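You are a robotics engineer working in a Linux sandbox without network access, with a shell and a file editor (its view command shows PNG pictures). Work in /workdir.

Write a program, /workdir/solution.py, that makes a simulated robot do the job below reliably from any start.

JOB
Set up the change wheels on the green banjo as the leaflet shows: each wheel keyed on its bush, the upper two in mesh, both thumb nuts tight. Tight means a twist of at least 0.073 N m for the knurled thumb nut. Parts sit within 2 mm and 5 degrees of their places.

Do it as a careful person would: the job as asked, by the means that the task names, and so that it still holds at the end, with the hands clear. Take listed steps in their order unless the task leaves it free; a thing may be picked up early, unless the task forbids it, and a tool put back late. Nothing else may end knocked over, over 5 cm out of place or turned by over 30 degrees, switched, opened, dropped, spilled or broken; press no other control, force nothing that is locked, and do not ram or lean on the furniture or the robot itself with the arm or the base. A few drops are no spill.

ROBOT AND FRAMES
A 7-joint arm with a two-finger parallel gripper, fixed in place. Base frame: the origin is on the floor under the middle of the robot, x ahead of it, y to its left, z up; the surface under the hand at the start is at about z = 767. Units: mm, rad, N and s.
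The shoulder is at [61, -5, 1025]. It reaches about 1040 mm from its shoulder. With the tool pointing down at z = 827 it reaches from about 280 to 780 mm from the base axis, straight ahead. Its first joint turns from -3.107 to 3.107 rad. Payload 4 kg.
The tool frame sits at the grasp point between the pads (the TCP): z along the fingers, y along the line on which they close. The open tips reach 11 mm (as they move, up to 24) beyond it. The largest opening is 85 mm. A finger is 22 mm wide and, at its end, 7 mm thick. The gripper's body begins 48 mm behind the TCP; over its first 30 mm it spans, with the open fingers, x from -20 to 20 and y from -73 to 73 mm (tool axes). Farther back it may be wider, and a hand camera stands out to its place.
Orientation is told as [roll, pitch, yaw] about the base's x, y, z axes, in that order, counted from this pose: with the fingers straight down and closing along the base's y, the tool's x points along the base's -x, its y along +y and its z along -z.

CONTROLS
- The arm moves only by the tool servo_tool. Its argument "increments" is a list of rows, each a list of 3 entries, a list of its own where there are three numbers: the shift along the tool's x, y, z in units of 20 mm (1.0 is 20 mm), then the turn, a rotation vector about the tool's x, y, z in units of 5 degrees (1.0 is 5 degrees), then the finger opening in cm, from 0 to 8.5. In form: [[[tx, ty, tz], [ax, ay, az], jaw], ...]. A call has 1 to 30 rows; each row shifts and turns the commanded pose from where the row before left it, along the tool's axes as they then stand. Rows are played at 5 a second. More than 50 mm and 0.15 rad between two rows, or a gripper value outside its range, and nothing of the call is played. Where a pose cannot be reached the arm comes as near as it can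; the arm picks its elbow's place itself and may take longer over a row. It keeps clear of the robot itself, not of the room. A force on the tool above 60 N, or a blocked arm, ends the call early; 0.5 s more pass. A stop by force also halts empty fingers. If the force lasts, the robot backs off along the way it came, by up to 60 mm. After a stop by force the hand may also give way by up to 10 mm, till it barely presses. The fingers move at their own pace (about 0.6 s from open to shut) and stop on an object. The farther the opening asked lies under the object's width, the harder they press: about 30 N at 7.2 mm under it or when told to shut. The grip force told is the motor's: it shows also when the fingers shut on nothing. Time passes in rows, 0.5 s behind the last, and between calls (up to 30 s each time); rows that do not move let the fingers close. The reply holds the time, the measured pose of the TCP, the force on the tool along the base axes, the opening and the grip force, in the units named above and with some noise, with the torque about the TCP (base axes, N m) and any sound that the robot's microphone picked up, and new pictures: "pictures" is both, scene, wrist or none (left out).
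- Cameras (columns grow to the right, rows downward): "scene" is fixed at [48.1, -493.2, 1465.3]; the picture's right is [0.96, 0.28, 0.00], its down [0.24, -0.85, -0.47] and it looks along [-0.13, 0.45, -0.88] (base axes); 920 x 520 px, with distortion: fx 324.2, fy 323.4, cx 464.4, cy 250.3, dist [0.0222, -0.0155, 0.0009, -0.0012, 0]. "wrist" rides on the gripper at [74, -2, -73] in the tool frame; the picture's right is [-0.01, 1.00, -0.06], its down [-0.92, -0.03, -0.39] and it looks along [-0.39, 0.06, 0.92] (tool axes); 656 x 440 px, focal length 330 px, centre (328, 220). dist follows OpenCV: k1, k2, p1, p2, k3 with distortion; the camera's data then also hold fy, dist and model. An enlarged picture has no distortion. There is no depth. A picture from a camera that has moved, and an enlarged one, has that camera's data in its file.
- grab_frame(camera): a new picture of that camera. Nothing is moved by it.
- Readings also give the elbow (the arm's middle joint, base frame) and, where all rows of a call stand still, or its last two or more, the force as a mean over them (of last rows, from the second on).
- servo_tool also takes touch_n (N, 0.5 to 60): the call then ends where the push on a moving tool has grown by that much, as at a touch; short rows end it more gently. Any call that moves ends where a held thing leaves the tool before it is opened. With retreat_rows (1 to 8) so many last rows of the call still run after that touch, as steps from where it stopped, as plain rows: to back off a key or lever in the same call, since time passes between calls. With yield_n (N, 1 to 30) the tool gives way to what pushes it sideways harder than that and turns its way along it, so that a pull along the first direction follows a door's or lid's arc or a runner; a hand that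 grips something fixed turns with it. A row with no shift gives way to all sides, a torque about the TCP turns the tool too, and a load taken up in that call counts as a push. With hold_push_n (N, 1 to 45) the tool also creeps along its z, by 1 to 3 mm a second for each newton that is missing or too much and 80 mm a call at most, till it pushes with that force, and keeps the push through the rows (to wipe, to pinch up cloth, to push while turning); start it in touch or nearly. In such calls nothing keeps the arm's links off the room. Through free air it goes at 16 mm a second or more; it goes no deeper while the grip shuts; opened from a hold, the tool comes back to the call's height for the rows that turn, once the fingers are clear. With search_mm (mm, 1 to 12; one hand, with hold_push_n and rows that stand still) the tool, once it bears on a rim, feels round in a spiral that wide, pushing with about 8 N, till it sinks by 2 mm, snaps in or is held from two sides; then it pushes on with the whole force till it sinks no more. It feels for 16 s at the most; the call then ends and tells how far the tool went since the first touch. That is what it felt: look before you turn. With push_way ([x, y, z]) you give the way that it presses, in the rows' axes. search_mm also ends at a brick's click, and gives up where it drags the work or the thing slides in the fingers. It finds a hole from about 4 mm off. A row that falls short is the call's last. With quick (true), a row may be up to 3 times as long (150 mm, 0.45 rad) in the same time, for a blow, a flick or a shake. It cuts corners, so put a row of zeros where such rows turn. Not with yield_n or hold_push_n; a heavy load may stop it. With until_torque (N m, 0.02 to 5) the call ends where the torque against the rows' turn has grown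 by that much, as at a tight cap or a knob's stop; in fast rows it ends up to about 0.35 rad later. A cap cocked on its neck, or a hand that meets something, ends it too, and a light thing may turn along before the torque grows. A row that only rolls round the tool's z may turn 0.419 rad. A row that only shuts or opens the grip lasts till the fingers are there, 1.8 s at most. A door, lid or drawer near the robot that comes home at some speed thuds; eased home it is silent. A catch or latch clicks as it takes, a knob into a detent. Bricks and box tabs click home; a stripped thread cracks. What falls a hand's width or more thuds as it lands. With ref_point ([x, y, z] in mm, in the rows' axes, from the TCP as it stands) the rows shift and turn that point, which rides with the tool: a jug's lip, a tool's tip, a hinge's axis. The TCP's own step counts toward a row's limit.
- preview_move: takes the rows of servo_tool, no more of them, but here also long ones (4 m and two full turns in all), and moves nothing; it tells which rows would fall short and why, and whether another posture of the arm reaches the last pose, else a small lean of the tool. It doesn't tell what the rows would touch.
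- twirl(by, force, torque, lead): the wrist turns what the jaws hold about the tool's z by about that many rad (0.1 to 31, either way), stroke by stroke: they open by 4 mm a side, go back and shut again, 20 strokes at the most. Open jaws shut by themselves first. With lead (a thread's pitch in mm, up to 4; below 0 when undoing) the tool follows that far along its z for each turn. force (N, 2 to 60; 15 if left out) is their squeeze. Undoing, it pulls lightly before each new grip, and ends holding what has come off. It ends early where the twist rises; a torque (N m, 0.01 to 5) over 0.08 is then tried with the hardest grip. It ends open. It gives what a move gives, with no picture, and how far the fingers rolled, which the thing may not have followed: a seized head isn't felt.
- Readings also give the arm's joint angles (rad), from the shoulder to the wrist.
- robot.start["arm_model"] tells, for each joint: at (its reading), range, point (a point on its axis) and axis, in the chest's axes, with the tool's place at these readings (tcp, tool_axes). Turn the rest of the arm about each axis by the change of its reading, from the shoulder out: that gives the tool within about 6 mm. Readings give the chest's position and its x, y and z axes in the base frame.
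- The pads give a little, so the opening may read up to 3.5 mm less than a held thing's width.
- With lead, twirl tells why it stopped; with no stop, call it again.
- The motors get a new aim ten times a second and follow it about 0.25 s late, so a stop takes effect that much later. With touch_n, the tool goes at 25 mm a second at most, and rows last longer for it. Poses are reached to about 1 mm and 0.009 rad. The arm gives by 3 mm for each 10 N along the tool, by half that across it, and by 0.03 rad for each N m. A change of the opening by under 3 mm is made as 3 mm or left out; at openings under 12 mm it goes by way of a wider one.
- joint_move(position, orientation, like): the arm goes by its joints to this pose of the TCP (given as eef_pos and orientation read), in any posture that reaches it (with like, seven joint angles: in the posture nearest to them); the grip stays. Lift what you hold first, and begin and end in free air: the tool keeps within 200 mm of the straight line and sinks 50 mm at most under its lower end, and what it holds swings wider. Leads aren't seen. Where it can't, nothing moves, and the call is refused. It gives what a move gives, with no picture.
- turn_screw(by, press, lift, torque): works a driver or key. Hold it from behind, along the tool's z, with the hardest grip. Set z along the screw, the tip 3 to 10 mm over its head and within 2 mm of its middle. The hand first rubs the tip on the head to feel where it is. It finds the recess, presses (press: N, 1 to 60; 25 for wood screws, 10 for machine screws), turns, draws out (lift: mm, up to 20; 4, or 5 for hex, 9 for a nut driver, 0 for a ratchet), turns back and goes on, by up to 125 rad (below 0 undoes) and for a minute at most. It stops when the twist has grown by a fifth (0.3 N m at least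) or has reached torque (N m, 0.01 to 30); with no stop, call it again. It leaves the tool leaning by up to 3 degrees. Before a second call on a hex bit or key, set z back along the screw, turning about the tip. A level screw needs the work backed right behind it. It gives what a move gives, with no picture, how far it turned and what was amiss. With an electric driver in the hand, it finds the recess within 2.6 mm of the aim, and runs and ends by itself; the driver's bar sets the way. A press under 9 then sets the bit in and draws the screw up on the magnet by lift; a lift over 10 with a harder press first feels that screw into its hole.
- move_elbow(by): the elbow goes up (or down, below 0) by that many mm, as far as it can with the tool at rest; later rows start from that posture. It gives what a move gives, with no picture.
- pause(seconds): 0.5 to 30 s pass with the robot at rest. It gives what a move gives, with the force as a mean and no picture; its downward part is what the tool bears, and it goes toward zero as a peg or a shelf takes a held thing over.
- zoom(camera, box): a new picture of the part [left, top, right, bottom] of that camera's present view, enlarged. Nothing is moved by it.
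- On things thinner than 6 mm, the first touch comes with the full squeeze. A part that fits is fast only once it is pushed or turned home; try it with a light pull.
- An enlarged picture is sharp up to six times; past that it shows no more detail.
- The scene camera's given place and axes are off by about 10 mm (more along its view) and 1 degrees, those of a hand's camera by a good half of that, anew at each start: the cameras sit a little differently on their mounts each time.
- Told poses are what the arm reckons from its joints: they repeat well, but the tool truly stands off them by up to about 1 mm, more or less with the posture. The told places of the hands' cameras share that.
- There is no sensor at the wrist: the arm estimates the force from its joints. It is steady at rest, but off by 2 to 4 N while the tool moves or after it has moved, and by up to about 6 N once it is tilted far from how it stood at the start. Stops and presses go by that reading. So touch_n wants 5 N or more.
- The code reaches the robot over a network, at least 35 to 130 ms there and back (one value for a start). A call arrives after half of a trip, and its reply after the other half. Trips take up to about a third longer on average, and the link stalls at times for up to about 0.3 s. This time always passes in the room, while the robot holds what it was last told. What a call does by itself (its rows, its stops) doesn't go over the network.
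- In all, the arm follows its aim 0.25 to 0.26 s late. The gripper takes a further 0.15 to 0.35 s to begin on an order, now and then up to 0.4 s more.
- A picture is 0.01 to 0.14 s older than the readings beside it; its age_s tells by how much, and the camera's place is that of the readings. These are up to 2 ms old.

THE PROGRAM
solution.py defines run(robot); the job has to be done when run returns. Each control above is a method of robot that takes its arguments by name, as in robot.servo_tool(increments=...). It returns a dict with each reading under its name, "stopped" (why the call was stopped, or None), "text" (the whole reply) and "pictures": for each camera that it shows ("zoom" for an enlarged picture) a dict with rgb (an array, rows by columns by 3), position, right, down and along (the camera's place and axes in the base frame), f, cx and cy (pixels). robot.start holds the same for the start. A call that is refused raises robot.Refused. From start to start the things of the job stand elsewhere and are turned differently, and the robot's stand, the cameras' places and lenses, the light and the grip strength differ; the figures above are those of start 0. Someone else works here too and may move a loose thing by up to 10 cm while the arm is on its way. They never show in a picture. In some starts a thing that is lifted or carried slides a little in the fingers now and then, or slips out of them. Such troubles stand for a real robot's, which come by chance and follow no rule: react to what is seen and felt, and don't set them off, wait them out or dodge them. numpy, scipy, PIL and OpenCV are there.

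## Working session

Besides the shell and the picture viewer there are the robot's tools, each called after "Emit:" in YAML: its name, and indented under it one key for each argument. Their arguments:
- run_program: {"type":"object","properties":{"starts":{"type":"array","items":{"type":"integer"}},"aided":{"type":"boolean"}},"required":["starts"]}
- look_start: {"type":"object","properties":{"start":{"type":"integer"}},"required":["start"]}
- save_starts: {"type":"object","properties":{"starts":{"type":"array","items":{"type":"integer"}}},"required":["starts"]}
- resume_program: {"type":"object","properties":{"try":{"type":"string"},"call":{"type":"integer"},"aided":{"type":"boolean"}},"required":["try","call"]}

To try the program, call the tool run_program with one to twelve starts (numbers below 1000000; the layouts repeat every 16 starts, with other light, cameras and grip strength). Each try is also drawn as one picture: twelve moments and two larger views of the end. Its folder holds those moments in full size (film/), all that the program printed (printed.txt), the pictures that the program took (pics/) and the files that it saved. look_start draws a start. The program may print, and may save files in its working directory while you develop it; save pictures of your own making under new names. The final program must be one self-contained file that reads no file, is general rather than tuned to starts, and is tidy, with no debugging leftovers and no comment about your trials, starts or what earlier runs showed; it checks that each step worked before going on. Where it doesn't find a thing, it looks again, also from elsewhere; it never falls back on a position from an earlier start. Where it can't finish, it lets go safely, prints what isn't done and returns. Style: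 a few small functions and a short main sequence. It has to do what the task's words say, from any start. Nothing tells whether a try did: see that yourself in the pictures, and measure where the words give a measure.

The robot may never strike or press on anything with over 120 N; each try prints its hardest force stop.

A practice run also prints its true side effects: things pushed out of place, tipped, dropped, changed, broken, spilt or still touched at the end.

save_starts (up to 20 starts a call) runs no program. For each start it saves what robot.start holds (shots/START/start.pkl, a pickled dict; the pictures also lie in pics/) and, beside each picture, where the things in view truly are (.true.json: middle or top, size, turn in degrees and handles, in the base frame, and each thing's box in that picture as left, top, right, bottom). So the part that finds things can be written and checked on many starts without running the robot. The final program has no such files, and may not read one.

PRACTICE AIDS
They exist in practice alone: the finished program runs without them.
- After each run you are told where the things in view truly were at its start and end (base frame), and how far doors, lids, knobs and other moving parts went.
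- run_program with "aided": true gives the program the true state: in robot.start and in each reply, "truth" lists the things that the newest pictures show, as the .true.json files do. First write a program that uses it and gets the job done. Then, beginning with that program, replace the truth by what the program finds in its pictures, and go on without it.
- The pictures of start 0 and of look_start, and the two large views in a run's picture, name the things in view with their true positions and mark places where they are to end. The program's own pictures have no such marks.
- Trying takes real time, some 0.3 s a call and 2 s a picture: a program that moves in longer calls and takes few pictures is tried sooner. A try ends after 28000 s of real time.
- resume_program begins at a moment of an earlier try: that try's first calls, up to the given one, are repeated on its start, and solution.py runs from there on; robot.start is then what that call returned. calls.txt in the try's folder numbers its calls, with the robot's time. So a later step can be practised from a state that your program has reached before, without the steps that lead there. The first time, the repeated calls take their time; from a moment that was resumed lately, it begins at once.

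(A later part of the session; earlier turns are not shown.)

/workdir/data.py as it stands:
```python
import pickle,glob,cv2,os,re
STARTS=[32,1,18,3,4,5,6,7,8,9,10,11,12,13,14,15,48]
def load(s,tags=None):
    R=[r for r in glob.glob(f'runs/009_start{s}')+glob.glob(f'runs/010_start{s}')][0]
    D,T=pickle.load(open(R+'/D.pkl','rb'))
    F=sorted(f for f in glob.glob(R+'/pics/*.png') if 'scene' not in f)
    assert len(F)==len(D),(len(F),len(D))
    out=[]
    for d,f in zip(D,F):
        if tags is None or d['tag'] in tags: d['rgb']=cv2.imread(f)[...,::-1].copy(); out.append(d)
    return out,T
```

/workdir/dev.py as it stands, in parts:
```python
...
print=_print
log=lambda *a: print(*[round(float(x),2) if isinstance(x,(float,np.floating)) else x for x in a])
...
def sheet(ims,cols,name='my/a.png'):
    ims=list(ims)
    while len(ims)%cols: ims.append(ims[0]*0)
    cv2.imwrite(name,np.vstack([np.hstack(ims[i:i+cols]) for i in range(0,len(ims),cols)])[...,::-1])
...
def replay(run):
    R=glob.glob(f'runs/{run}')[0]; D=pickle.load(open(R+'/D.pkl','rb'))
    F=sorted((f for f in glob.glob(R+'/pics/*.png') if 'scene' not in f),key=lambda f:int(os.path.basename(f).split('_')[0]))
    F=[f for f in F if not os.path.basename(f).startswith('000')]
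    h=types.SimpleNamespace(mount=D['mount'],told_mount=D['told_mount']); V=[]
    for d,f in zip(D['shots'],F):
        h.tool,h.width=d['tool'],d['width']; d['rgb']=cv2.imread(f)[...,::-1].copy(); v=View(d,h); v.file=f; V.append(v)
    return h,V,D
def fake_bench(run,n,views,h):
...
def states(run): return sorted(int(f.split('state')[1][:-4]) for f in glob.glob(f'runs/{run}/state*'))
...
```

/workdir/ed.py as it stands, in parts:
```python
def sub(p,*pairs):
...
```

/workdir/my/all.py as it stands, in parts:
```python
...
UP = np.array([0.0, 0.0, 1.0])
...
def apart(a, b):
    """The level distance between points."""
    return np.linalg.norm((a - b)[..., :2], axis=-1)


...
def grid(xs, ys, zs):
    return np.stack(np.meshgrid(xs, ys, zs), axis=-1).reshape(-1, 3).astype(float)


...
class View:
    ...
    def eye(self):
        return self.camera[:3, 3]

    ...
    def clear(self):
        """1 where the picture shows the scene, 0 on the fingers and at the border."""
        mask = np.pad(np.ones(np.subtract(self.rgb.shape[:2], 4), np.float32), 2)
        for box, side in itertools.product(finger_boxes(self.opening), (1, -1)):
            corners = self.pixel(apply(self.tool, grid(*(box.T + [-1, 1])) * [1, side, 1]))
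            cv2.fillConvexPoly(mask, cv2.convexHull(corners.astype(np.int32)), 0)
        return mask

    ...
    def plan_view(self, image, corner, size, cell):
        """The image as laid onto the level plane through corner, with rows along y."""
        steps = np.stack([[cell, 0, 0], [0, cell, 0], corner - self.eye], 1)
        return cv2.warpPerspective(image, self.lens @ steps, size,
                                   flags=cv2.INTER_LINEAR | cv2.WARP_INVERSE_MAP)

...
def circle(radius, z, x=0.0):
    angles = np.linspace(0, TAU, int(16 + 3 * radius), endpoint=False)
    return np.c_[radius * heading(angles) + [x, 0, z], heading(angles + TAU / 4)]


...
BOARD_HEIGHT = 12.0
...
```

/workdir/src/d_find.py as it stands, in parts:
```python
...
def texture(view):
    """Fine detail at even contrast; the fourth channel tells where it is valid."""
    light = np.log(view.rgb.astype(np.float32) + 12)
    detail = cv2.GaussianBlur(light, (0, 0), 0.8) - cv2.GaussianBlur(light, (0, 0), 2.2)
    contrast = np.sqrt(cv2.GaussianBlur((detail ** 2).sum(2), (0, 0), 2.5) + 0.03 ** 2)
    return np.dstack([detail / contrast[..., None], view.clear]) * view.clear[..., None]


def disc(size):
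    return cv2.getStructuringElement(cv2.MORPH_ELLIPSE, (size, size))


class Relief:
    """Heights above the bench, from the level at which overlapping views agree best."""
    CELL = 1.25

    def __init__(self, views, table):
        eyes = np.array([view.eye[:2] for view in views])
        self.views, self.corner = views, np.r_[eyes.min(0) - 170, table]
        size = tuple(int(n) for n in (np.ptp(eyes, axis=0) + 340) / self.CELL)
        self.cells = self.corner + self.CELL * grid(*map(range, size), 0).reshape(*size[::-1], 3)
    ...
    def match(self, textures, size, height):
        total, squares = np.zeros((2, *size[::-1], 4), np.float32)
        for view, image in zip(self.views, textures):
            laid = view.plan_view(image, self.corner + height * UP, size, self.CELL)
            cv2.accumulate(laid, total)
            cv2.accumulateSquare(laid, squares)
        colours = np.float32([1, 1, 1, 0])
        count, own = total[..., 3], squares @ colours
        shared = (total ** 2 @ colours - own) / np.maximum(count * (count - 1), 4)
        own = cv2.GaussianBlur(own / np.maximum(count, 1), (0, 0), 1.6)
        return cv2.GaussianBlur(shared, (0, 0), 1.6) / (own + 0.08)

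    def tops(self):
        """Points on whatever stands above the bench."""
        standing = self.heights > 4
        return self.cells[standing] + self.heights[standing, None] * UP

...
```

```bash
cd /workdir && cat src/g_handle.py src/h_steps.py src/i_main.py
```

```text
# ---------------------------------------------------------------- picking up

LEANS = (0.0, 0.27, -0.27, -0.63, 0.98)


def open_for(part):
    return 2 * part.shape.radius * part.scale + 6


def square_grips(part):
    """Tool axes for which the pads meet the part's rim, clear of a key and each on two teeth."""
    if abs(part.axis[2]) < 0.5:
        return [tool_axes(angle_of(part.axis) + k * TAU / 4) for k in range(4)]
    if part.shape is BUSH:
        angles = np.add.outer([0, TAU / 2], [-0.5, -0.25, 0, 0.25, 0.5]).ravel()
    else:
        count = part.shape.teeth or 24
        angles = TAU / 4 + (np.arange(count) + 0.5) * TAU / count
    upper_face = part.frame[:3, :3] * [1, np.sign(part.axis[2]), np.sign(part.axis[2])]
    return [upper_face @ tool_axes(angle) for angle in angles]


def off_the_ground(tool, part):
    """The pose, raised as far as the fingertips need to clear what the part lies on."""
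    tips = apply(tool, grid([-11, 11], [-15, 15], [tip_reach(open_for(part) - 8)]))
    return shifted(tool, max(part.lowest + 2.2 - tips[:, 2].min(), 0) * UP)


def grasp_pose(part, axes, aside=0.0):
    height, depth = {BUSH.name: (21, 8), NUT.name: (11, 5)}.get(part.shape.name, (5, 4))
    x, _, z = (part.on_axis(height) - part.centre) @ axes
    place = part.centre + axes @ [x + aside, 0, z + depth - tip_reach(open_for(part) - 8)]
    return off_the_ground(pose(place, axes), part)


def grasps(bench, part):
    """Ways to take the part, each with a cost for how far it departs from a full, square grip."""
    inward = heading(bearing(part.centre) - TAU / 4)
    for axes, lean in itertools.product(square_grips(part), LEANS):
        axes = axes @ turn([0, lean, 0])
        too_far = stretch(bench.above(grasp_pose(part, axes))) + 12 - LONGEST
        axes = turn(np.clip(too_far / 315, 0, 0.35 * (abs(lean) < 0.3)) * inward) @ axes
        skew = part.shape.radius * wrap(np.arcsin(0.999 * axes[:, 1] @ part.axis), TAU / 4)
        for aside, rise in itertools.product((0, -4, 4), (0, 3.5)):
            cost = skew ** 2 + np.hypot(*axes[:2, 2]) + 0.2 * abs(aside) + 0.5 * rise
            yield cost, shifted(grasp_pose(part, axes, aside), rise * UP)


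def unease(bench, tool, opening, obstacles):
    """A cost that grows as the pose leaves less room and lies farther round from the present one."""
    if not (within_reach(tool) and within_reach(bench.above(tool))):
        return np.inf
    gap, spin = room(tool, opening, obstacles), wrist_spin(tool) - wrist_spin(bench.hand.aim)
    return np.interp(gap, [-20, 0, 1.5, 4, 12], [60, 10, 4, 1, 0]) + 0.1 * abs(spin)


def best_seat(bench, held, seats, obstacles):
    """The cost of the handiest seat for a part that is held like this, and that seat."""
    return min(((unease(bench, seat.frame @ np.linalg.inv(held.frame), open_for(held), obstacles), seat)
                for seat in seats), key=lambda option: option[0])


def righting_lean(held):
    """The lean that sets the held part down most nearly upright, and the quarter turns then left."""
    upright = np.arctan2(held.axis[0], -held.axis[2])
    for quarters in (0, 1, -1, 2):
        lean = wrap(upright + quarters * TAU / 4)
        if min(LEANS) - 0.2 < lean < max(LEANS) + 0.2:
            return np.clip(lean, min(LEANS), max(LEANS)), abs(quarters)


def is_square(held):
    return held.axis[2] < -np.cos(0.09)


def best_grasp(bench, part, seats):
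    """The grasp that leaves room, and needs the fewest new grips on the way to a seat."""
    by_part, by_seat = bench.obstacles(part), bench.obstacles(seats[0])
    least, best = 40.0, None
    for cost, tool in sorted(grasps(bench, part), key=lambda grasp: grasp[0]):
        held = part.carried(np.linalg.inv(tool))
        if cost < least:
            cost += unease(bench, tool, open_for(part), by_part)
        if cost < least:
            direct = best_seat(bench, held, seats, by_seat)[0] if is_square(held) else np.inf
            cost += min(direct, 4 + 3 * righting_lean(held)[1] + 8 * held.axis[1] ** 2)
        if cost < least:
            least, best = cost, tool
    if best is None:
        raise Setback(f"the fingers cannot get at the {part.shape.name}")
    log("grasp", part.shape.name, "spin", wrist_spin(best), "lean", best[2, :2], "at", part.carried(np.linalg.inv(best)).centre, "room", room(best, open_for(part), by_part), "cost", least)  #D
    return best


def look_again(hand, part, reach=4, depths=(0,)):
    """A part that is about where it is thought to be, measured from where the hand is."""
    view = hand.look(part.centre, 2 * part.shape.radius + part.shape.height / 2 + 2 * reach)
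    seen = refind(part, view, reach, depths)
    log("  again", part.shape.name[:4], seen.centre - part.centre, "key", np.degrees(wrap(seen.key - part.key)), "score", seen.score)  #D
    if seen.score < FAINT:
        raise Setback(f"the {part.shape.name} is not where it was")
    return seen


def look_at_held(hand):
    """Measure how the held part sits in the fingers."""
    part = hand.held.carried(hand.tool)
    view = hand.look(part.centre, 2 * part.shape.radius + part.shape.height / 2 + 4)
    part = hand.held.carried(view.tool)
    swung = [part.moved(rotation=angle * view.tool[:3, 1]) for angle in np.linspace(-0.3, 0.3, 9)]
    slides = grid(np.arange(-6, 6.1, 0.6), [-1, 0, 1], np.arange(-4, 8, 1.0)) @ view.tool[:3, :3].T
    seen = polish(swung, [view], slides, True)
    if seen.shape.teeth:
        seen = refine(find_key(seen, [view]), [view], tilts=True, reaches=(0.4, 0.25))
    new = seen.carried(np.linalg.inv(view.tool)); log("  held", new.centre, new.centre - hand.held.centre, "tilt", np.degrees(new.axis[:2]), "key", np.degrees(wrap(seen.key - part.key)), "score", seen.score, "w", hand.width)  #D
    if hand.width < 10 or seen.score < FAINT:
        raise Setback(f"the {part.shape.name} is not in the fingers")
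    hand.held = seen.carried(np.linalg.inv(view.tool))


def close_on(hand, part):
    hand.grip(0)
    if not 0.6 < hand.width / (2 * part.shape.radius * part.scale) < 1.1:
        raise Setback(f"the fingers have missed the {part.shape.name}")
    held = part.carried(np.linalg.inv(hand.tool))
    skew = wrap(np.arcsin(0.999 * held.axis[1]), TAU / 4)
    hand.held = held.moved(rotation=skew * unit(np.cross([0, 1, 0], held.axis)))


def let_go(hand):
    hand.grip(hand.width + 7)
    hand.held = None


def reach_down(bench, grasp):
    """Lower the open fingers to the grasp; where they meet something, note the place."""
    hand = bench.hand
    hand.move(bench.above(grasp), rest=0)
    if not hand.feel(grasp, 5.0) and hand.tool[2, 3] > grasp[2, 3] + 2:
        tips = grid([-8, 0, 8], np.multiply([-1, 1], hand.width / 2 + 4), tip_reach(hand.width))
        bench.bumps = np.vstack([bench.bumps, apply(hand.tool, tips)])
        raise Setback("the fingers met something on their way down")


def pick_up(bench, part, seats):
    hand = bench.hand
    grasp = best_grasp(bench, part, seats)
    if room(grasp, open_for(part), bench.obstacles(part)) < 3: ring(bench, part)  #D
    for _ in range(3):
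        hand.jaw = open_for(part)
        bench.travel(grasp)
        part = look_again(hand, part)
        grasp = best_grasp(bench, part, seats)
        if np.linalg.norm(grasp[:3, :3] - hand.aim[:3, :3]) < 0.5:
            break
    reach_down(bench, grasp)
    close_on(hand, part)
    bench.relief.forget(part)
    hand.move(bench.above(grasp))
    look_at_held(hand)


def free_spot(bench):
    """A place on the bare bench near the banjo, with room to turn a part over."""
    spots = np.r_[bench.middle[:2], bench.table] + square(160, 10)
    free = KDTree(bench.relief.tops()[:, :2]).query(spots[:, :2], 12)[0][:, -1]
    merit = np.minimum(free, 70) - 0.12 * abs(apart(spots, SHOULDER) - 470)
    return spots[np.argmax(merit - 100 * (apart(spots, bench.middle) > 190))]


def set_down(bench):
    """Put the held part on the bare bench, as nearly upright as the hand can lean."""
    hand, spot = bench.hand, free_spot(bench)
    options = []
    for spin in (1.2, 1.6, 2.0, -2.0, -1.6, -1.2):
        tool = pose(spot, tool_axes(bearing(spot) + spin, righting_lean(hand.held)[0]))
        part = hand.held.carried(tool)
        shift = spot - [*part.centre[:2], part.lowest]
        options.append(off_the_ground(shifted(tool, shift), part.moved(shift)))
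    obstacles = bench.obstacles(part.moved(shift))
    tool = min(options, key=lambda tool: unease(bench, tool, open_for(part), obstacles))
    log("set down", spot, wrist_spin(tool), righting_lean(hand.held), room(tool, open_for(part), obstacles))  #D
    bench.travel(tool)
    hand.feel(tool, 5.0)
    part = hand.held.carried(hand.tool)
    let_go(hand)
    hand.move(hand.aim, rest=6)
    hand.move(bench.above(tool))
    return part


def fetch(bench, seats):
    """Get a loose part squarely into the fingers; return the key and tool axes that suit it."""
    hand, shape = bench.hand, seats[0].shape
    part = bench.find(shape)
    for _ in range(6):
        pick_up(bench, part, seats)
        cost, seat = best_seat(bench, hand.held, seats, bench.obstacles(seats[0]))
        if is_square(hand.held) and cost < 5:
            return seat.key, seat.frame[:3, :3] @ hand.held.frame[:3, :3].T
        part = bench.examine(shape, set_down(bench).centre)
        if part.score < FAINT:
            break
    raise Setback(f"the {shape.name} could not be gripped squarely")


# ---------------------------------------------------------------- fitting

A, B = 0, 1  # the studs


def look_down_at(bench, part, axes, depths=(0,)):
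    """Measure a part on the banjo from nearly straight above, past whatever the hand holds."""
    hand = bench.hand
    bench.travel(pose(part.centre + (hand.mount[0, 3] - 30) * heading(tool_yaw(axes)), axes))
    seen = look_again(hand, part, 7, depths)
    depth = part.foot[2] - seen.foot[2]
    error = depth - np.clip(depth, min(depths), max(depths))
    if abs(error) > 4:
        raise Setback(f"the {part.shape.name} is not on its seat")
    sight = seen.on_axis(part.shape.height) - (hand.tool @ hand.mount)[:3, 3]
    return seen.moved(error * sight / sight[2])


def check_on(bench, stack, level, axes, depths=(0,)):
    """Measure one part of a stack anew, and put the others on its axis."""
    seen = stack[level] = look_down_at(bench, stack[level], axes, depths)
    stack[:] = [part.moved((seen.foot - part.foot) * [1, 1, 0]) for part in stack]
    return seen


def seat_on(stack, shape, height, key=0.0):
    return Part(shape, stack[0].scale, pose(stack[0].on_axis(height), turn(key * UP)))


def tool_at(seat, held):
    return seat.frame @ np.linalg.inv(held.frame)


def bring_over(hand, seat, height):
    """Line the held part up with its seat, that high above it."""
    tool = tool_at(seat, hand.held)
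    hand.move(shifted(tool, (hand.aim[2, 3] - tool[2, 3]) * UP), rest=0)
    if not hand.feel(shifted(tool, height * UP), 5.0):
        raise Setback(f"the {seat.shape.name} met something above its seat")
    look_at_held(hand)
    hand.move(shifted(tool_at(seat, hand.held), height * UP))
    log('  over', hand.tool[:3, 3] - hand.aim[:3, 3], np.degrees(turn_vector(hand.aim[:3, :3].T @ hand.tool[:3, :3])))  #D


def slide_home(hand, seat):
    """Press the held part onto its seat, feeling for the way in where it lands on a rim."""
    tool = tool_at(seat, hand.held)
    hand.feel(shifted(tool, -2 * UP), 2.0)
    log("slide", hand.tool[:3, 3] - tool[:3, 3], hand.reply["ft_force"])  #D
    if hand.tool[2, 3] > tool[2, 3] + 2:
        hand.seek()
        log("search", hand.tool[:3, 3] - tool[:3, 3])  #D
    if hand.tool[2, 3] > tool[2, 3] + 2:
        raise Setback(f"the {seat.shape.name} would not slide on")


def handiest_axes(bench, part):
    """Tool axes for taking hold of a part that is on the banjo; the fingers open for it."""
    bench.hand.jaw, obstacles = open_for(part), bench.obstacles(part)
    return min(square_grips(part),
               key=lambda axes: unease(bench, grasp_pose(part, axes), open_for(part), obstacles))


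def meshing_key(mate, bush):
    """The angle nearest to the bush's key at which the 36 tooth wheel meshes with its mate."""
    line = angle_of(bush.foot - mate.foot)
    key = line + TAU / 2 + (TAU / 2 - (mate.key - line) * mate.shape.teeth) / 36
    return bush.key + wrap(key - bush.key, TAU / 36)


def line_up_teeth(bench):
    """Turn the upper wheel on stud A till a wheel keyed on stud B will drop into mesh with it."""
    hand, (a, b) = bench.hand, bench.stacks
    for _ in range(5):
        axes = handiest_axes(bench, a[-1])
        bush, mate = check_on(bench, b, 1, axes), check_on(bench, a, -1, axes)
        miss = meshing_key(mate, bush) - bush.key
        log("mesh miss", np.degrees(miss))  #D
        if abs(miss) < 0.015:
            return
        reach_down(bench, grasp_pose(mate, axes))
        close_on(hand, mate)
        hand.held = None
        hand.move(grasp_pose(mate, turn(1.5 * miss * UP) @ axes))
        let_go(hand)
    raise Setback("the teeth could not be lined up")


def confirm(bench, stack, seat):
    """See that the part sits in its seat."""
    seat = replace(seat, shape=seat.shape.mounted())
    stack.append(look_down_at(bench, seat, tool_axes(tool_yaw(bench.hand.aim))))
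    bench.suspects = []


def fit(bench, index, shape, height):
    """Fetch a part and slide it down to that height above the stud's collar."""
    hand, stack, meshes = bench.hand, bench.stacks[index], shape is WHEELS[36]
    seat = seat_on(stack, shape, height, stack[:2][-1].key)
    if bench.suspects:
        with suppress(Setback):
            return confirm(bench, stack, seat)
    if meshes:
        line_up_teeth(bench)
    key, axes = fetch(bench, [seat] if shape.teeth else turned_copies(seat, 12))
    if shape.teeth:
        bush = check_on(bench, stack, 1, axes)
        key = meshing_key(check_on(bench, bench.stacks[A], -1, axes), bush) if meshes else bush.key
    else:
        check_on(bench, stack, -1, axes)
    seat = seat_on(stack, shape, height, key)
    stroke = ((BUSH if shape.teeth else STUD).height - height) * bench.scale
    bench.suspects = [seat.centre + stroke * UP]
    bring_over(hand, seat, stroke + 3)
    slide_home(hand, seat)
    let_go(hand)
    return confirm(bench, stack, seat)


def look_at_nut(bench, stack):
    bench.hand.jaw = open_for(stack[-1])
    return check_on(bench, stack, -1, tool_axes(bearing(stack[0].foot) + TAU / 2), (-2, 1, 4, 7))


def turn_nut(bench, stack, angle, torque):
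    """Centre the fingers on the nut and turn it; True if its twist has risen to the torque."""
    nut = look_at_nut(bench, stack)
    reach_down(bench, shifted(grasp_pose(nut, tool_axes(tool_yaw(bench.hand.aim))), 2 * UP))
    return bench.hand.twirl(by=angle, torque=torque, lead=THREAD_PITCH * bench.scale)


def tighten(bench, index):
    """Run the nut down, then tighten it in short turns so that the banjo is not swung round."""
    stack = bench.stacks[index]
    for _ in range(10):
        snug = turn_nut(bench, stack, 20, 0.4 * TIGHT)
        if snug and any(turn_nut(bench, stack, 0.15, 1.5 * TIGHT) for _ in range(5)):
            gap = look_at_nut(bench, stack).foot[2] - stack[0].on_axis(BUSH.height)[2]
            log("nut left", gap)  #D
            if gap > 4:
                raise Setback("the thumb nut binds before it is down")
            return
    raise Setback("the thumb nut would not go tight")


# ---------------------------------------------------------------- the job

STEPS = (("finding the banjo", Bench.explore),
         ("bush on stud A", fit, A, BUSH, 0),
         ("bush on stud B", fit, B, BUSH, 0),
         ("30 tooth wheel on stud A", fit, A, WHEELS[30], 2.5),
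         ("20 tooth wheel on stud B", fit, B, WHEELS[20], 2.5),
         ("24 tooth wheel on stud A", fit, A, WHEELS[24], 12.5),
         ("36 tooth wheel on stud B, in mesh", fit, B, WHEELS[36], 12.5),
         ("thumb nut on stud A", fit, A, NUT, 32),
         ("thumb nut A tight", tighten, A),
         ("thumb nut on stud B", fit, B, NUT, 32),
         ("thumb nut B tight", tighten, B))


def stand_back(bench):
    """Lay down what is still in the fingers and take the open hand up, clear of the work."""
    hand = bench.hand
    with suppress(Setback):
        if hand.held and hand.width > 10:
            set_down(bench)
    if hand.jaw == 0:
        let_go(hand)
    hand.move(shifted(bench.above(hand.aim), 20 * UP), rest=0)
    hand.jaw, high = 85, polar(bearing(hand.aim[:3, 3]), 430, bench.table + 220)
    hand.move(pose(high, tool_axes(tool_yaw(hand.aim))))


def recover(bench):
    """Get back into the plain posture and see how things lie now."""
    with suppress(Setback):
        stand_back(bench)
    bench.hand.unwind(polar(bearing(bench.hand.aim[:3, 3]), 430, bench.table + 220))
    if bench.stacks:
        bench.survey()


def carry_out(bench, name, step, *details):
    """Do one step, starting it afresh after a setback; False if it will not work."""
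    log("=====", name, bench.hand.reply["t"], _time.process_time(), "call", bench.hand.robot.n); bench.stacks and keep(bench, bench.hand.robot.n)  #D
    for attempt in range(7):
        try:
            if attempt:
                recover(bench)
            step(bench, *details)
            return True
        except (Setback, bench.hand.robot.Refused) as trouble:
            print(f"Setback at {name}: {trouble}")
    return False


def run(robot):
    robot = Counted(robot)  #D
    bench, left = Bench(Hand(robot)), list(STEPS)
    HANDS.append(bench.hand)  #D
    while left and carry_out(bench, *left[0]):
        left.pop(0)
    with suppress(Setback, robot.Refused):
        stand_back(bench)
    print("Not done: " + "; ".join(step[0] for step in left) if left else "The wheels are set up.")
```

```bash
cd /workdir && cat build.py devhead.py x3.py dev.py t15.py t16.py ed.py vc.py
```

```text
import glob,sys,re
F=sorted(glob.glob('src/*.py')); S=[open(f).read() for f in F]
if 'final' in sys.argv:
    out=''.join(l for l in ''.join(S).splitlines(True) if not l.rstrip().endswith('#D'))
else:
    out=S[0]+open('devhead.py').read()+''.join(S[1:])+''.join(open(f).read() for f in sys.argv[1:])
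compile(out,'solution.py','exec'); open('solution.py','w').write(out.rstrip()+'\n'); print(len(out.splitlines()),'lines')


import pickle, time as _time
np.set_printoptions(precision=2, suppress=True, linewidth=200)
SHOTS = []


def log(*a):
    with open("log.txt", "a") as f:
        _print(f'{len(SHOTS)-1}:', *[round(float(x), 2) if isinstance(x, (float, np.floating)) else x for x in a], file=f)


import builtins
_print, HANDS = builtins.print, []


def print(*a):
    a += ("t", HANDS[0].reply["t"], "call", HANDS[0].robot.n) if HANDS else ()
    log("#####", *a); _print(*a)


def brief(reply):
    keep = [l for l in reply["text"].split("\n") if not l.startswith(("chest", "elbow", "orientation", "t:", "truth", "picture", "eef_pos", "width", "finger", "joint"))]
    return " | ".join(keep).split("; the commanded")[0][:500]


def record(picture, hand):
    SHOTS.append(dict({k: v for k, v in picture.items() if k != "rgb"}, tool=hand.tool, width=hand.width))


def dump(hand, **more):
    pickle.dump(dict(shots=SHOTS, mount=hand.mount, told_mount=hand.told_mount, **more), open("D.pkl", "wb"))


class Counted:
    def __init__(self, robot):
        self.robot, self.n = robot, 0

    def __getattr__(self, name):
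        thing = getattr(self.robot, name)
        if name in ("start", "Refused"):
            return thing
        self.n += 1
        return thing


def keep(bench, n):
    flat = lambda p: (p.shape.name, float(p.scale), p.frame.tolist())
    open(f"state{n}.txt", "w").write(repr(dict(mount=bench.hand.mount.tolist(), told=bench.hand.told_mount.tolist(), middle=bench.middle.tolist(), table=float(bench.table),
        banjo=flat(bench.banjo), fitted=[[flat(p) for p in f] for f in bench.stacks], leaflet=bench.leaflet.round(1).tolist())))


def spy(hand):
    if "truth" not in hand.reply:
        return ""
    r = hand.robot.grab_frame(camera="wrist"); record(r["pictures"]["wrist"], hand)
    return [(t["centre"], t["yaw"]) for t in r["truth"] if "banjo" in t["name"] or "thumb" in t["name"] and apart(np.array(t["centre"]), hand.tool[:3, 3]) < 10]


def ring(bench, part):
    hand = bench.hand; hand.jaw = 85; axes = tool_axes(tool_yaw(hand.aim)); log("ring", part.shape.name, part.centre)
    for k in range(6):
        bench.travel(pose(part.centre + 25 * heading(tool_yaw(axes)) + 55 * heading(k * TAU / 6), axes))
        hand.look(); hand.look(part.centre, 130)




_run = run


def run(robot):
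    try:
        _run(robot)
    except Exception:
        import traceback
        log(traceback.format_exc()); _print("CRASH", traceback.format_exc()[-250:])
    finally:
        dump(HANDS[0])
import glob,types,numpy as np
from data import *
_F=sorted(glob.glob('src/*.py')); _src=''.join(open(f).read() for f in _F[:1]+['devhead.py']+_F[1:])
open('my/all.py','w').write(_src)
exec(compile(_src,'my/all.py','exec'))
print=_print
log=lambda *a: print(*[round(float(x),2) if isinstance(x,(float,np.floating)) else x for x in a])
np.set_printoptions(precision=2,suppress=True,linewidth=200)
def views_of(s,tags):
    D,T=load(s,['start']+tags); d=D[0]
    h=types.SimpleNamespace(width=85,mount_doubt=6)
    h.told_mount=np.linalg.inv(pose(d['pos'],d['axes']))@told_camera(d); h.mount=h.told_mount.copy()
    if os.path.exists(f'my/mount{s}.npy') and 'spin' not in tags: h.mount=np.load(f'my/mount{s}.npy'); h.mount_doubt=1.5
    V={}
    for d in D[1:]:
        h.tool=told_camera(d)@np.linalg.inv(h.told_mount); v=View(d,h); v.d=d; V.setdefault(d['tag'],[]).append(v)
    return h,V,T
def sheet(ims,cols,name='my/a.png'):
    ims=list(ims)
    while len(ims)%cols: ims.append(ims[0]*0)
    cv2.imwrite(name,np.vstack([np.hstack(ims[i:i+cols]) for i in range(0,len(ims),cols)])[...,::-1])
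def named(T,n): return [t for t in T if n in t['name']]
def draw(part,v,size=None,marks=True,im=None):
    im=v.rgb.copy() if im is None else im
    e=outline(part,v,marks); p,n=project(part,v,e)
    for a in p: cv2.circle(im,(int(a[0]*16),int(a[1]*16)),28,(255,0,255),-1,cv2.LINE_AA,4)
    return im if size is None else cv2.resize(im,size,interpolation=cv2.INTER_AREA)
NAMES={'keyed bush':BUSH,'knurled thumb nut':NUT,'thirty tooth wheel':WHEELS[30],'thirty-six tooth wheel':WHEELS[36],'twenty tooth wheel':WHEELS[20],'twenty-four tooth wheel':WHEELS[24]}
def replay(run):
    R=glob.glob(f'runs/{run}')[0]; D=pickle.load(open(R+'/D.pkl','rb'))
    F=sorted((f for f in glob.glob(R+'/pics/*.png') if 'scene' not in f),key=lambda f:int(os.path.basename(f).split('_')[0]))
    F=[f for f in F if not os.path.basename(f).startswith('000')]
    h=types.SimpleNamespace(mount=D['mount'],told_mount=D['told_mount']); V=[]
    for d,f in zip(D['shots'],F):
        h.tool,h.width=d['tool'],d['width']; d['rgb']=cv2.imread(f)[...,::-1].copy(); v=View(d,h); v.file=f; V.append(v)
    return h,V,D
def fake_bench(run,n,views,h):
    S=eval(open(f'runs/{run}/state{n}.txt').read())
    shapes={s.name:s for s in (BANJO,BUSH,STUD,NUT,*WHEELS.values())}
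    part=lambda t: Part(shapes[t[0]],t[1],np.array(t[2]))
    b=Bench.__new__(Bench); h.aim=views[-1].tool; h.jaw=85
    b.hand,b.middle,b.table,b.banjo,b.leaflet=h,np.array(S['middle']),S['table'],part(S['banjo']),np.array(S['leaflet'])
    b.bumps=np.zeros((0,3)); b.scale,b.stacks=b.banjo.scale,tuple([part(t) for t in f] for f in S['fitted'])
    if len(views)>1: b.relief=Relief(views,b.table)
    return b
def call(v): return int(os.path.basename(v.file).split('_')[0])
def by_call(V,a,b=None): return [v for v in V if a<=call(v)<=(b or a)]
def relief_im(r): return cv2.applyColorMap((r.heights*6).clip(0,255).astype(np.uint8),cv2.COLORMAP_TURBO)[...,::-1].copy()
def states(run): return sorted(int(f.split('state')[1][:-4]) for f in glob.glob(f'runs/{run}/state*'))
def first_sweep(V):
    z=[i for i,v in enumerate(V) if 'zoom' in v.file][0]; return V[z-32:z]
def obst_im(b,p,tool=None,k=4):
    im=np.zeros((440,440,3),np.uint8); O=b.obstacles(p); px=lambda q:(220+k*(q-p.centre)[...,:2]*[1,-1]).astype(int)
    for o in O: cv2.circle(im,tuple(map(int,px(o))),3,cv2.applyColorMap(np.uint8([[min(255,(o[2]-b.table)*8)]]),cv2.COLORMAP_TURBO)[0,0,::-1].tolist(),-1)
    cv2.circle(im,(220,220),int(k*p.shape.radius*p.scale),(255,255,255),1)
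    if tool is not None:
        for sd in (1,-1): cv2.polylines(im,[cv2.convexHull(px(apply(tool,grid(*finger_boxes(open_for(p))[0].T)*[1,sd,1])).astype(np.int32))],True,(255,0,255),1)
    return im
from dev import *
C=[(0,60,BUSH,[702.86,-272.67,779.65]),(0,117,NUT,[611.12,-203.68,787.65]),(2,155,NUT,[295.01,-563.66,705.8]),(5,161,NUT,[640.15,-415.16,780.54]),(32,114,NUT,[610.66,-203.06,788.34])]
out=[]
for s,i,sh,c in C:
    run=f'027_start{s}'; h,V,D=replay(run); b=fake_bench(run,states(run)[0],V[:1],h); c=np.array(c)
    d={'c':c,'table':b.table,'r':sh.radius*b.scale}
    for tag,vs,cell in (('sweep',first_sweep(V),1.25),('wide',V[i+1:i+13:2],0.8),('zoom',V[i+2:i+14:2],0.5)):
        r=Relief.__new__(Relief); r.CELL=cell; r.views=vs; r.corner=np.r_[c[:2]-55,b.table]; n=int(110/cell)
        tex=[texture(v) for v in vs]
        d[tag]=np.array([r.match(tex,(n,n),hh) for hh in np.arange(0,64,1.5)])
    v=min(V[i+1:i+13:2],key=lambda v:apart(v.eye,c)); d['top']=v.plan_view(v.rgb,np.r_[c[:2]-55,b.table+12],(264,264),110/264)
    out.append(d)
pickle.dump(out,open('my/L.pkl','wb'))
from dev import *
L=pickle.load(open('my/L.pkl','rb')); rows=[[],[],[],[]]
for d in L:
    rows[0].append(d['top'])
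    for k,tag in enumerate(('sweep','wide','zoom')):
        M=d[tag]; Hs=np.arange(0,64,1.5); merit=(M>0.3)*(M-0.003*Hs[:,None,None]); H=Hs[merit.argmax(0)]; best=M.max(0)
        im=relief_im(types.SimpleNamespace(heights=H+3))*np.clip((best-.25)/.4,0,1)[...,None]
        im=cv2.resize(im.astype(np.uint8),(264,264),interpolation=cv2.INTER_NEAREST); cv2.circle(im,(132,132),int(d['r']*2.4),(255,255,255),1); rows[k+1].append(im)
sheet(sum(rows,[]),len(L))
def sub(p,*pairs):
    s=open(p).read()
    for a,b in pairs:
        if isinstance(a,tuple):
            i=s.index(a[0]); j=s.index(a[1],i) if a[1] else len(s); s=s[:i]+b+s[j:]
        else:
            assert a in s,(p,a); s=s.replace(a,b)
    open(p,'w').write(s)
import sys,glob,os,cv2,numpy as np
# vc.py scale run:call,call ...   (calls may be ranges a-b)
sc=float(sys.argv[1]); ims=[]
for a in sys.argv[2:]:
    run,cs=a.split(':'); R=glob.glob(f'runs/{run.replace("s","_start")}')[0]
    F={int(os.path.basename(f).split('_')[0]):f for f in glob.glob(R+'/pics/*.png') if 'scene' not in f}
    F=dict(enumerate(F[k] for k in sorted(F) if k))
    for c in cs.split(','):
        lo,hi=map(int,(c.split('-')*2)[:2]) if '-' in c else (int(c),int(c))
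        for k in sorted(F):
            if lo<=k<=hi:
                im=cv2.resize(cv2.imread(F[k]),(int(656*sc),int(440*sc)),interpolation=cv2.INTER_AREA)
                cv2.putText(im,f'{run}:{k}',(3,14),0,.5,(0,255,255),1); ims.append(im)
n=min(len(ims),max(1,int(2.05/sc)))
while len(ims)%n: ims.append(ims[0]*0)
cv2.imwrite('my/a.png',np.vstack([np.hstack(ims[i:i+n]) for i in range(0,len(ims),n)]))
```

View /workdir/my/a.png

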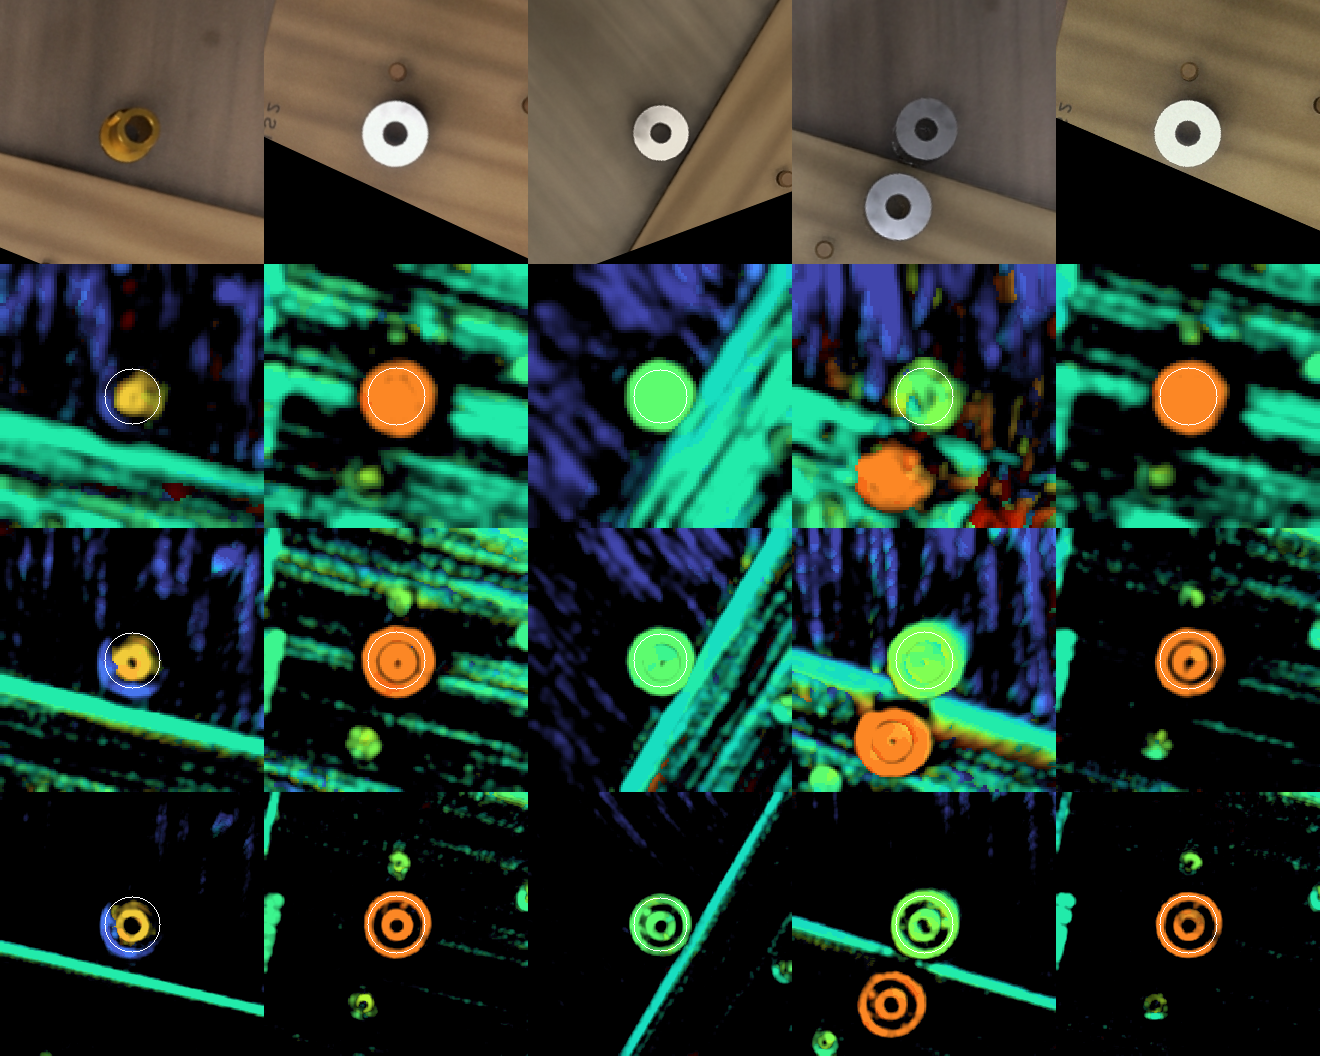

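```bash
cd /workdir && cat > e1.py <<'EOF'
from ed import sub
sub('src/d_find.py',
(('class Relief:','    def tops(self):'),'''def likeness(pictures):
    """How well textures that are laid onto the same plane agree, about each cell."""
    total, squares = np.zeros((2, *pictures[0].shape), np.float32)
    for picture in pictures:
        cv2.accumulate(picture, total)
        cv2.accumulateSquare(picture, squares)
    colours = np.float32([1, 1, 1, 0])
    count, own = total[..., 3], squares @ colours
    shared = (total ** 2 @ colours - own) / np.maximum(count * (count - 1), 4)
    own = cv2.GaussianBlur(own / np.maximum(count, 1), (0, 0), 1.6)
    return cv2.GaussianBlur(shared, (0, 0), 1.6) / (own + 0.08)


def height_map(views, corner, size, cell):
    """The cells of a map, the height at which the views agree best on each, and how well."""
    textures = [texture(view) for view in views]
    heights, best = np.zeros((2, *size[::-1]), np.float32)
    for height in np.arange(0, 64, 1.5):
        match = likeness((view.plan_view(image, corner + height * UP, size, cell)
                          for view, image in zip(views, textures)), size)
        merit = (match > 0.3) * (match - 0.003 * height)
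        heights[merit > best] = height
        best = np.maximum(best, merit)
    return corner + cell * grid(*map(range, size), 0).reshape(*size[::-1], 3), heights, best


def raised_edges(views, middle):
    """Points on the sharp edges that enlarged views show around a place on the bench."""
    cells, heights, merit = height_map(views, middle - [55, 55, 0], (220, 220), 0.5)
    points = cells + cv2.medianBlur(heights, 5)[..., None] * UP
    return points[::2, ::2][cv2.erode(merit, disc(3))[::2, ::2] > 0.35]


class Relief:
    """Heights and colours of the things on the bench."""
    CELL = 1.25

    def __init__(self, views, table):
        eyes = np.array([view.eye[:2] for view in views])
        self.views, self.corner = views, np.r_[eyes.min(0) - 170, table]
        size = tuple(int(n) for n in (np.ptp(eyes, axis=0) + 340) / self.CELL)
        self.cells, heights, merit = height_map(views, self.corner, size, self.CELL)
        gaps, nearest = ndimage.distance_transform_edt(merit == 0, return_indices=True)
        filled = cv2.medianBlur(heights[tuple(nearest)] * (gaps < 15), 3)
        self.heights = cv2.dilate(cv2.erode(filled, disc(9)), disc(5))
        laid = sum(view.plan_view((view.rgb + np.float32(12)) * view.clear[..., None],
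                                  self.corner + 16 * UP, size, self.CELL) for view in views)
        self.tints = np.log((laid[..., ::2] + 1) / (laid[..., 1:2] + 1))
        self.tints -= np.median(self.tints[abs(self.heights - BOARD_HEIGHT) < 3], axis=0)

'''),
('def likeness(pictures):','def likeness(pictures, size):'),
('np.zeros((2, *pictures[0].shape), np.float32)','np.zeros((2, *size[::-1], 4), np.float32)'))
EOF
python e1.py && grep -n "ring" runs/027_start*/log.txt | head -20
cat > t15.py <<'EOF'
from dev import *
import re
ims=[];tops=[]
for f in sorted(glob.glob('runs/027_start*/log.txt')):
    run=f.split('/')[1]; L=[l for l in open(f) if ': ring' in l]
    if not L: continue
    h,V,D=replay(run); b=fake_bench(run,states(run)[0],V[:1],h); done=[]
    for l in L:
        i=int(l.split(':')[0]); c=np.array([float(x) for x in re.findall(r'-?\d+\.\d*',l.split('[')[1])])
        if any(apart(c,d)<3 for d in done): continue
        done.append(c); vs=V[i+2:i+14:2]; t=_time.time(); P=raised_edges(vs,np.r_[c[:2],b.table]); print(run,l.strip(),len(P),_time.time()-t)
        v=min(V[i+1:i+13:2],key=lambda v:apart(v.eye,c)); im=v.plan_view(v.rgb,np.r_[c[:2]-55,b.table+12],(330,330),110/330); tops.append(im.copy())
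        for o in P[P[:,2]>b.table+3]: cv2.circle(im,tuple(((o-c)[:2]*3+165).astype(int).tolist()),1,cv2.applyColorMap(np.uint8([[min(255,(o[2]-b.table)*7)]]),cv2.COLORMAP_TURBO)[0,0,::-1].tolist(),-1)
        cv2.circle(im,(165,165),int(3*(11.9*b.scale+2.5)),(255,255,255),1); ims.append(im)
sheet(ims,4)
EOF
sed -i 's/^from dev import \*/from dev import *\nimport time as _time/' t15.py; python t15.py
```

```text
runs/027_start0/log.txt:26:60: ring bush [ 702.86 -272.67  779.65]
runs/027_start0/log.txt:97:117: ring thumb nut [ 611.12 -203.68  787.65]
runs/027_start13/log.txt:40:70: ring 30 tooth wheel [ 470.07 -172.35  666.62]
runs/027_start2/log.txt:108:155: ring thumb nut [ 295.01 -563.66  705.8 ]
runs/027_start32/log.txt:26:60: ring bush [ 702.1  -271.58  780.54]
runs/027_start32/log.txt:93:114: ring thumb nut [ 610.66 -203.06  788.34]
runs/027_start5/log.txt:117:161: ring thumb nut [ 640.15 -415.16  780.54]
027_start0 60: ring bush [ 702.86 -272.67  779.65] 776 0.3813364505767822
027_start0 117: ring thumb nut [ 611.12 -203.68  787.65] 768 0.3704400062561035
027_start13 70: ring 30 tooth wheel [ 470.07 -172.35  666.62] 1420 0.3521153926849365
027_start2 155: ring thumb nut [ 295.01 -563.66  705.8 ] 968 0.3687245845794678
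027_start32 60: ring bush [ 702.1  -271.58  780.54] 600 0.3532400131225586
027_start32 114: ring thumb nut [ 610.66 -203.06  788.34] 610 0.4068279266357422
027_start5 161: ring thumb nut [ 640.15 -415.16  780.54] 1383 0.30819177627563477
```

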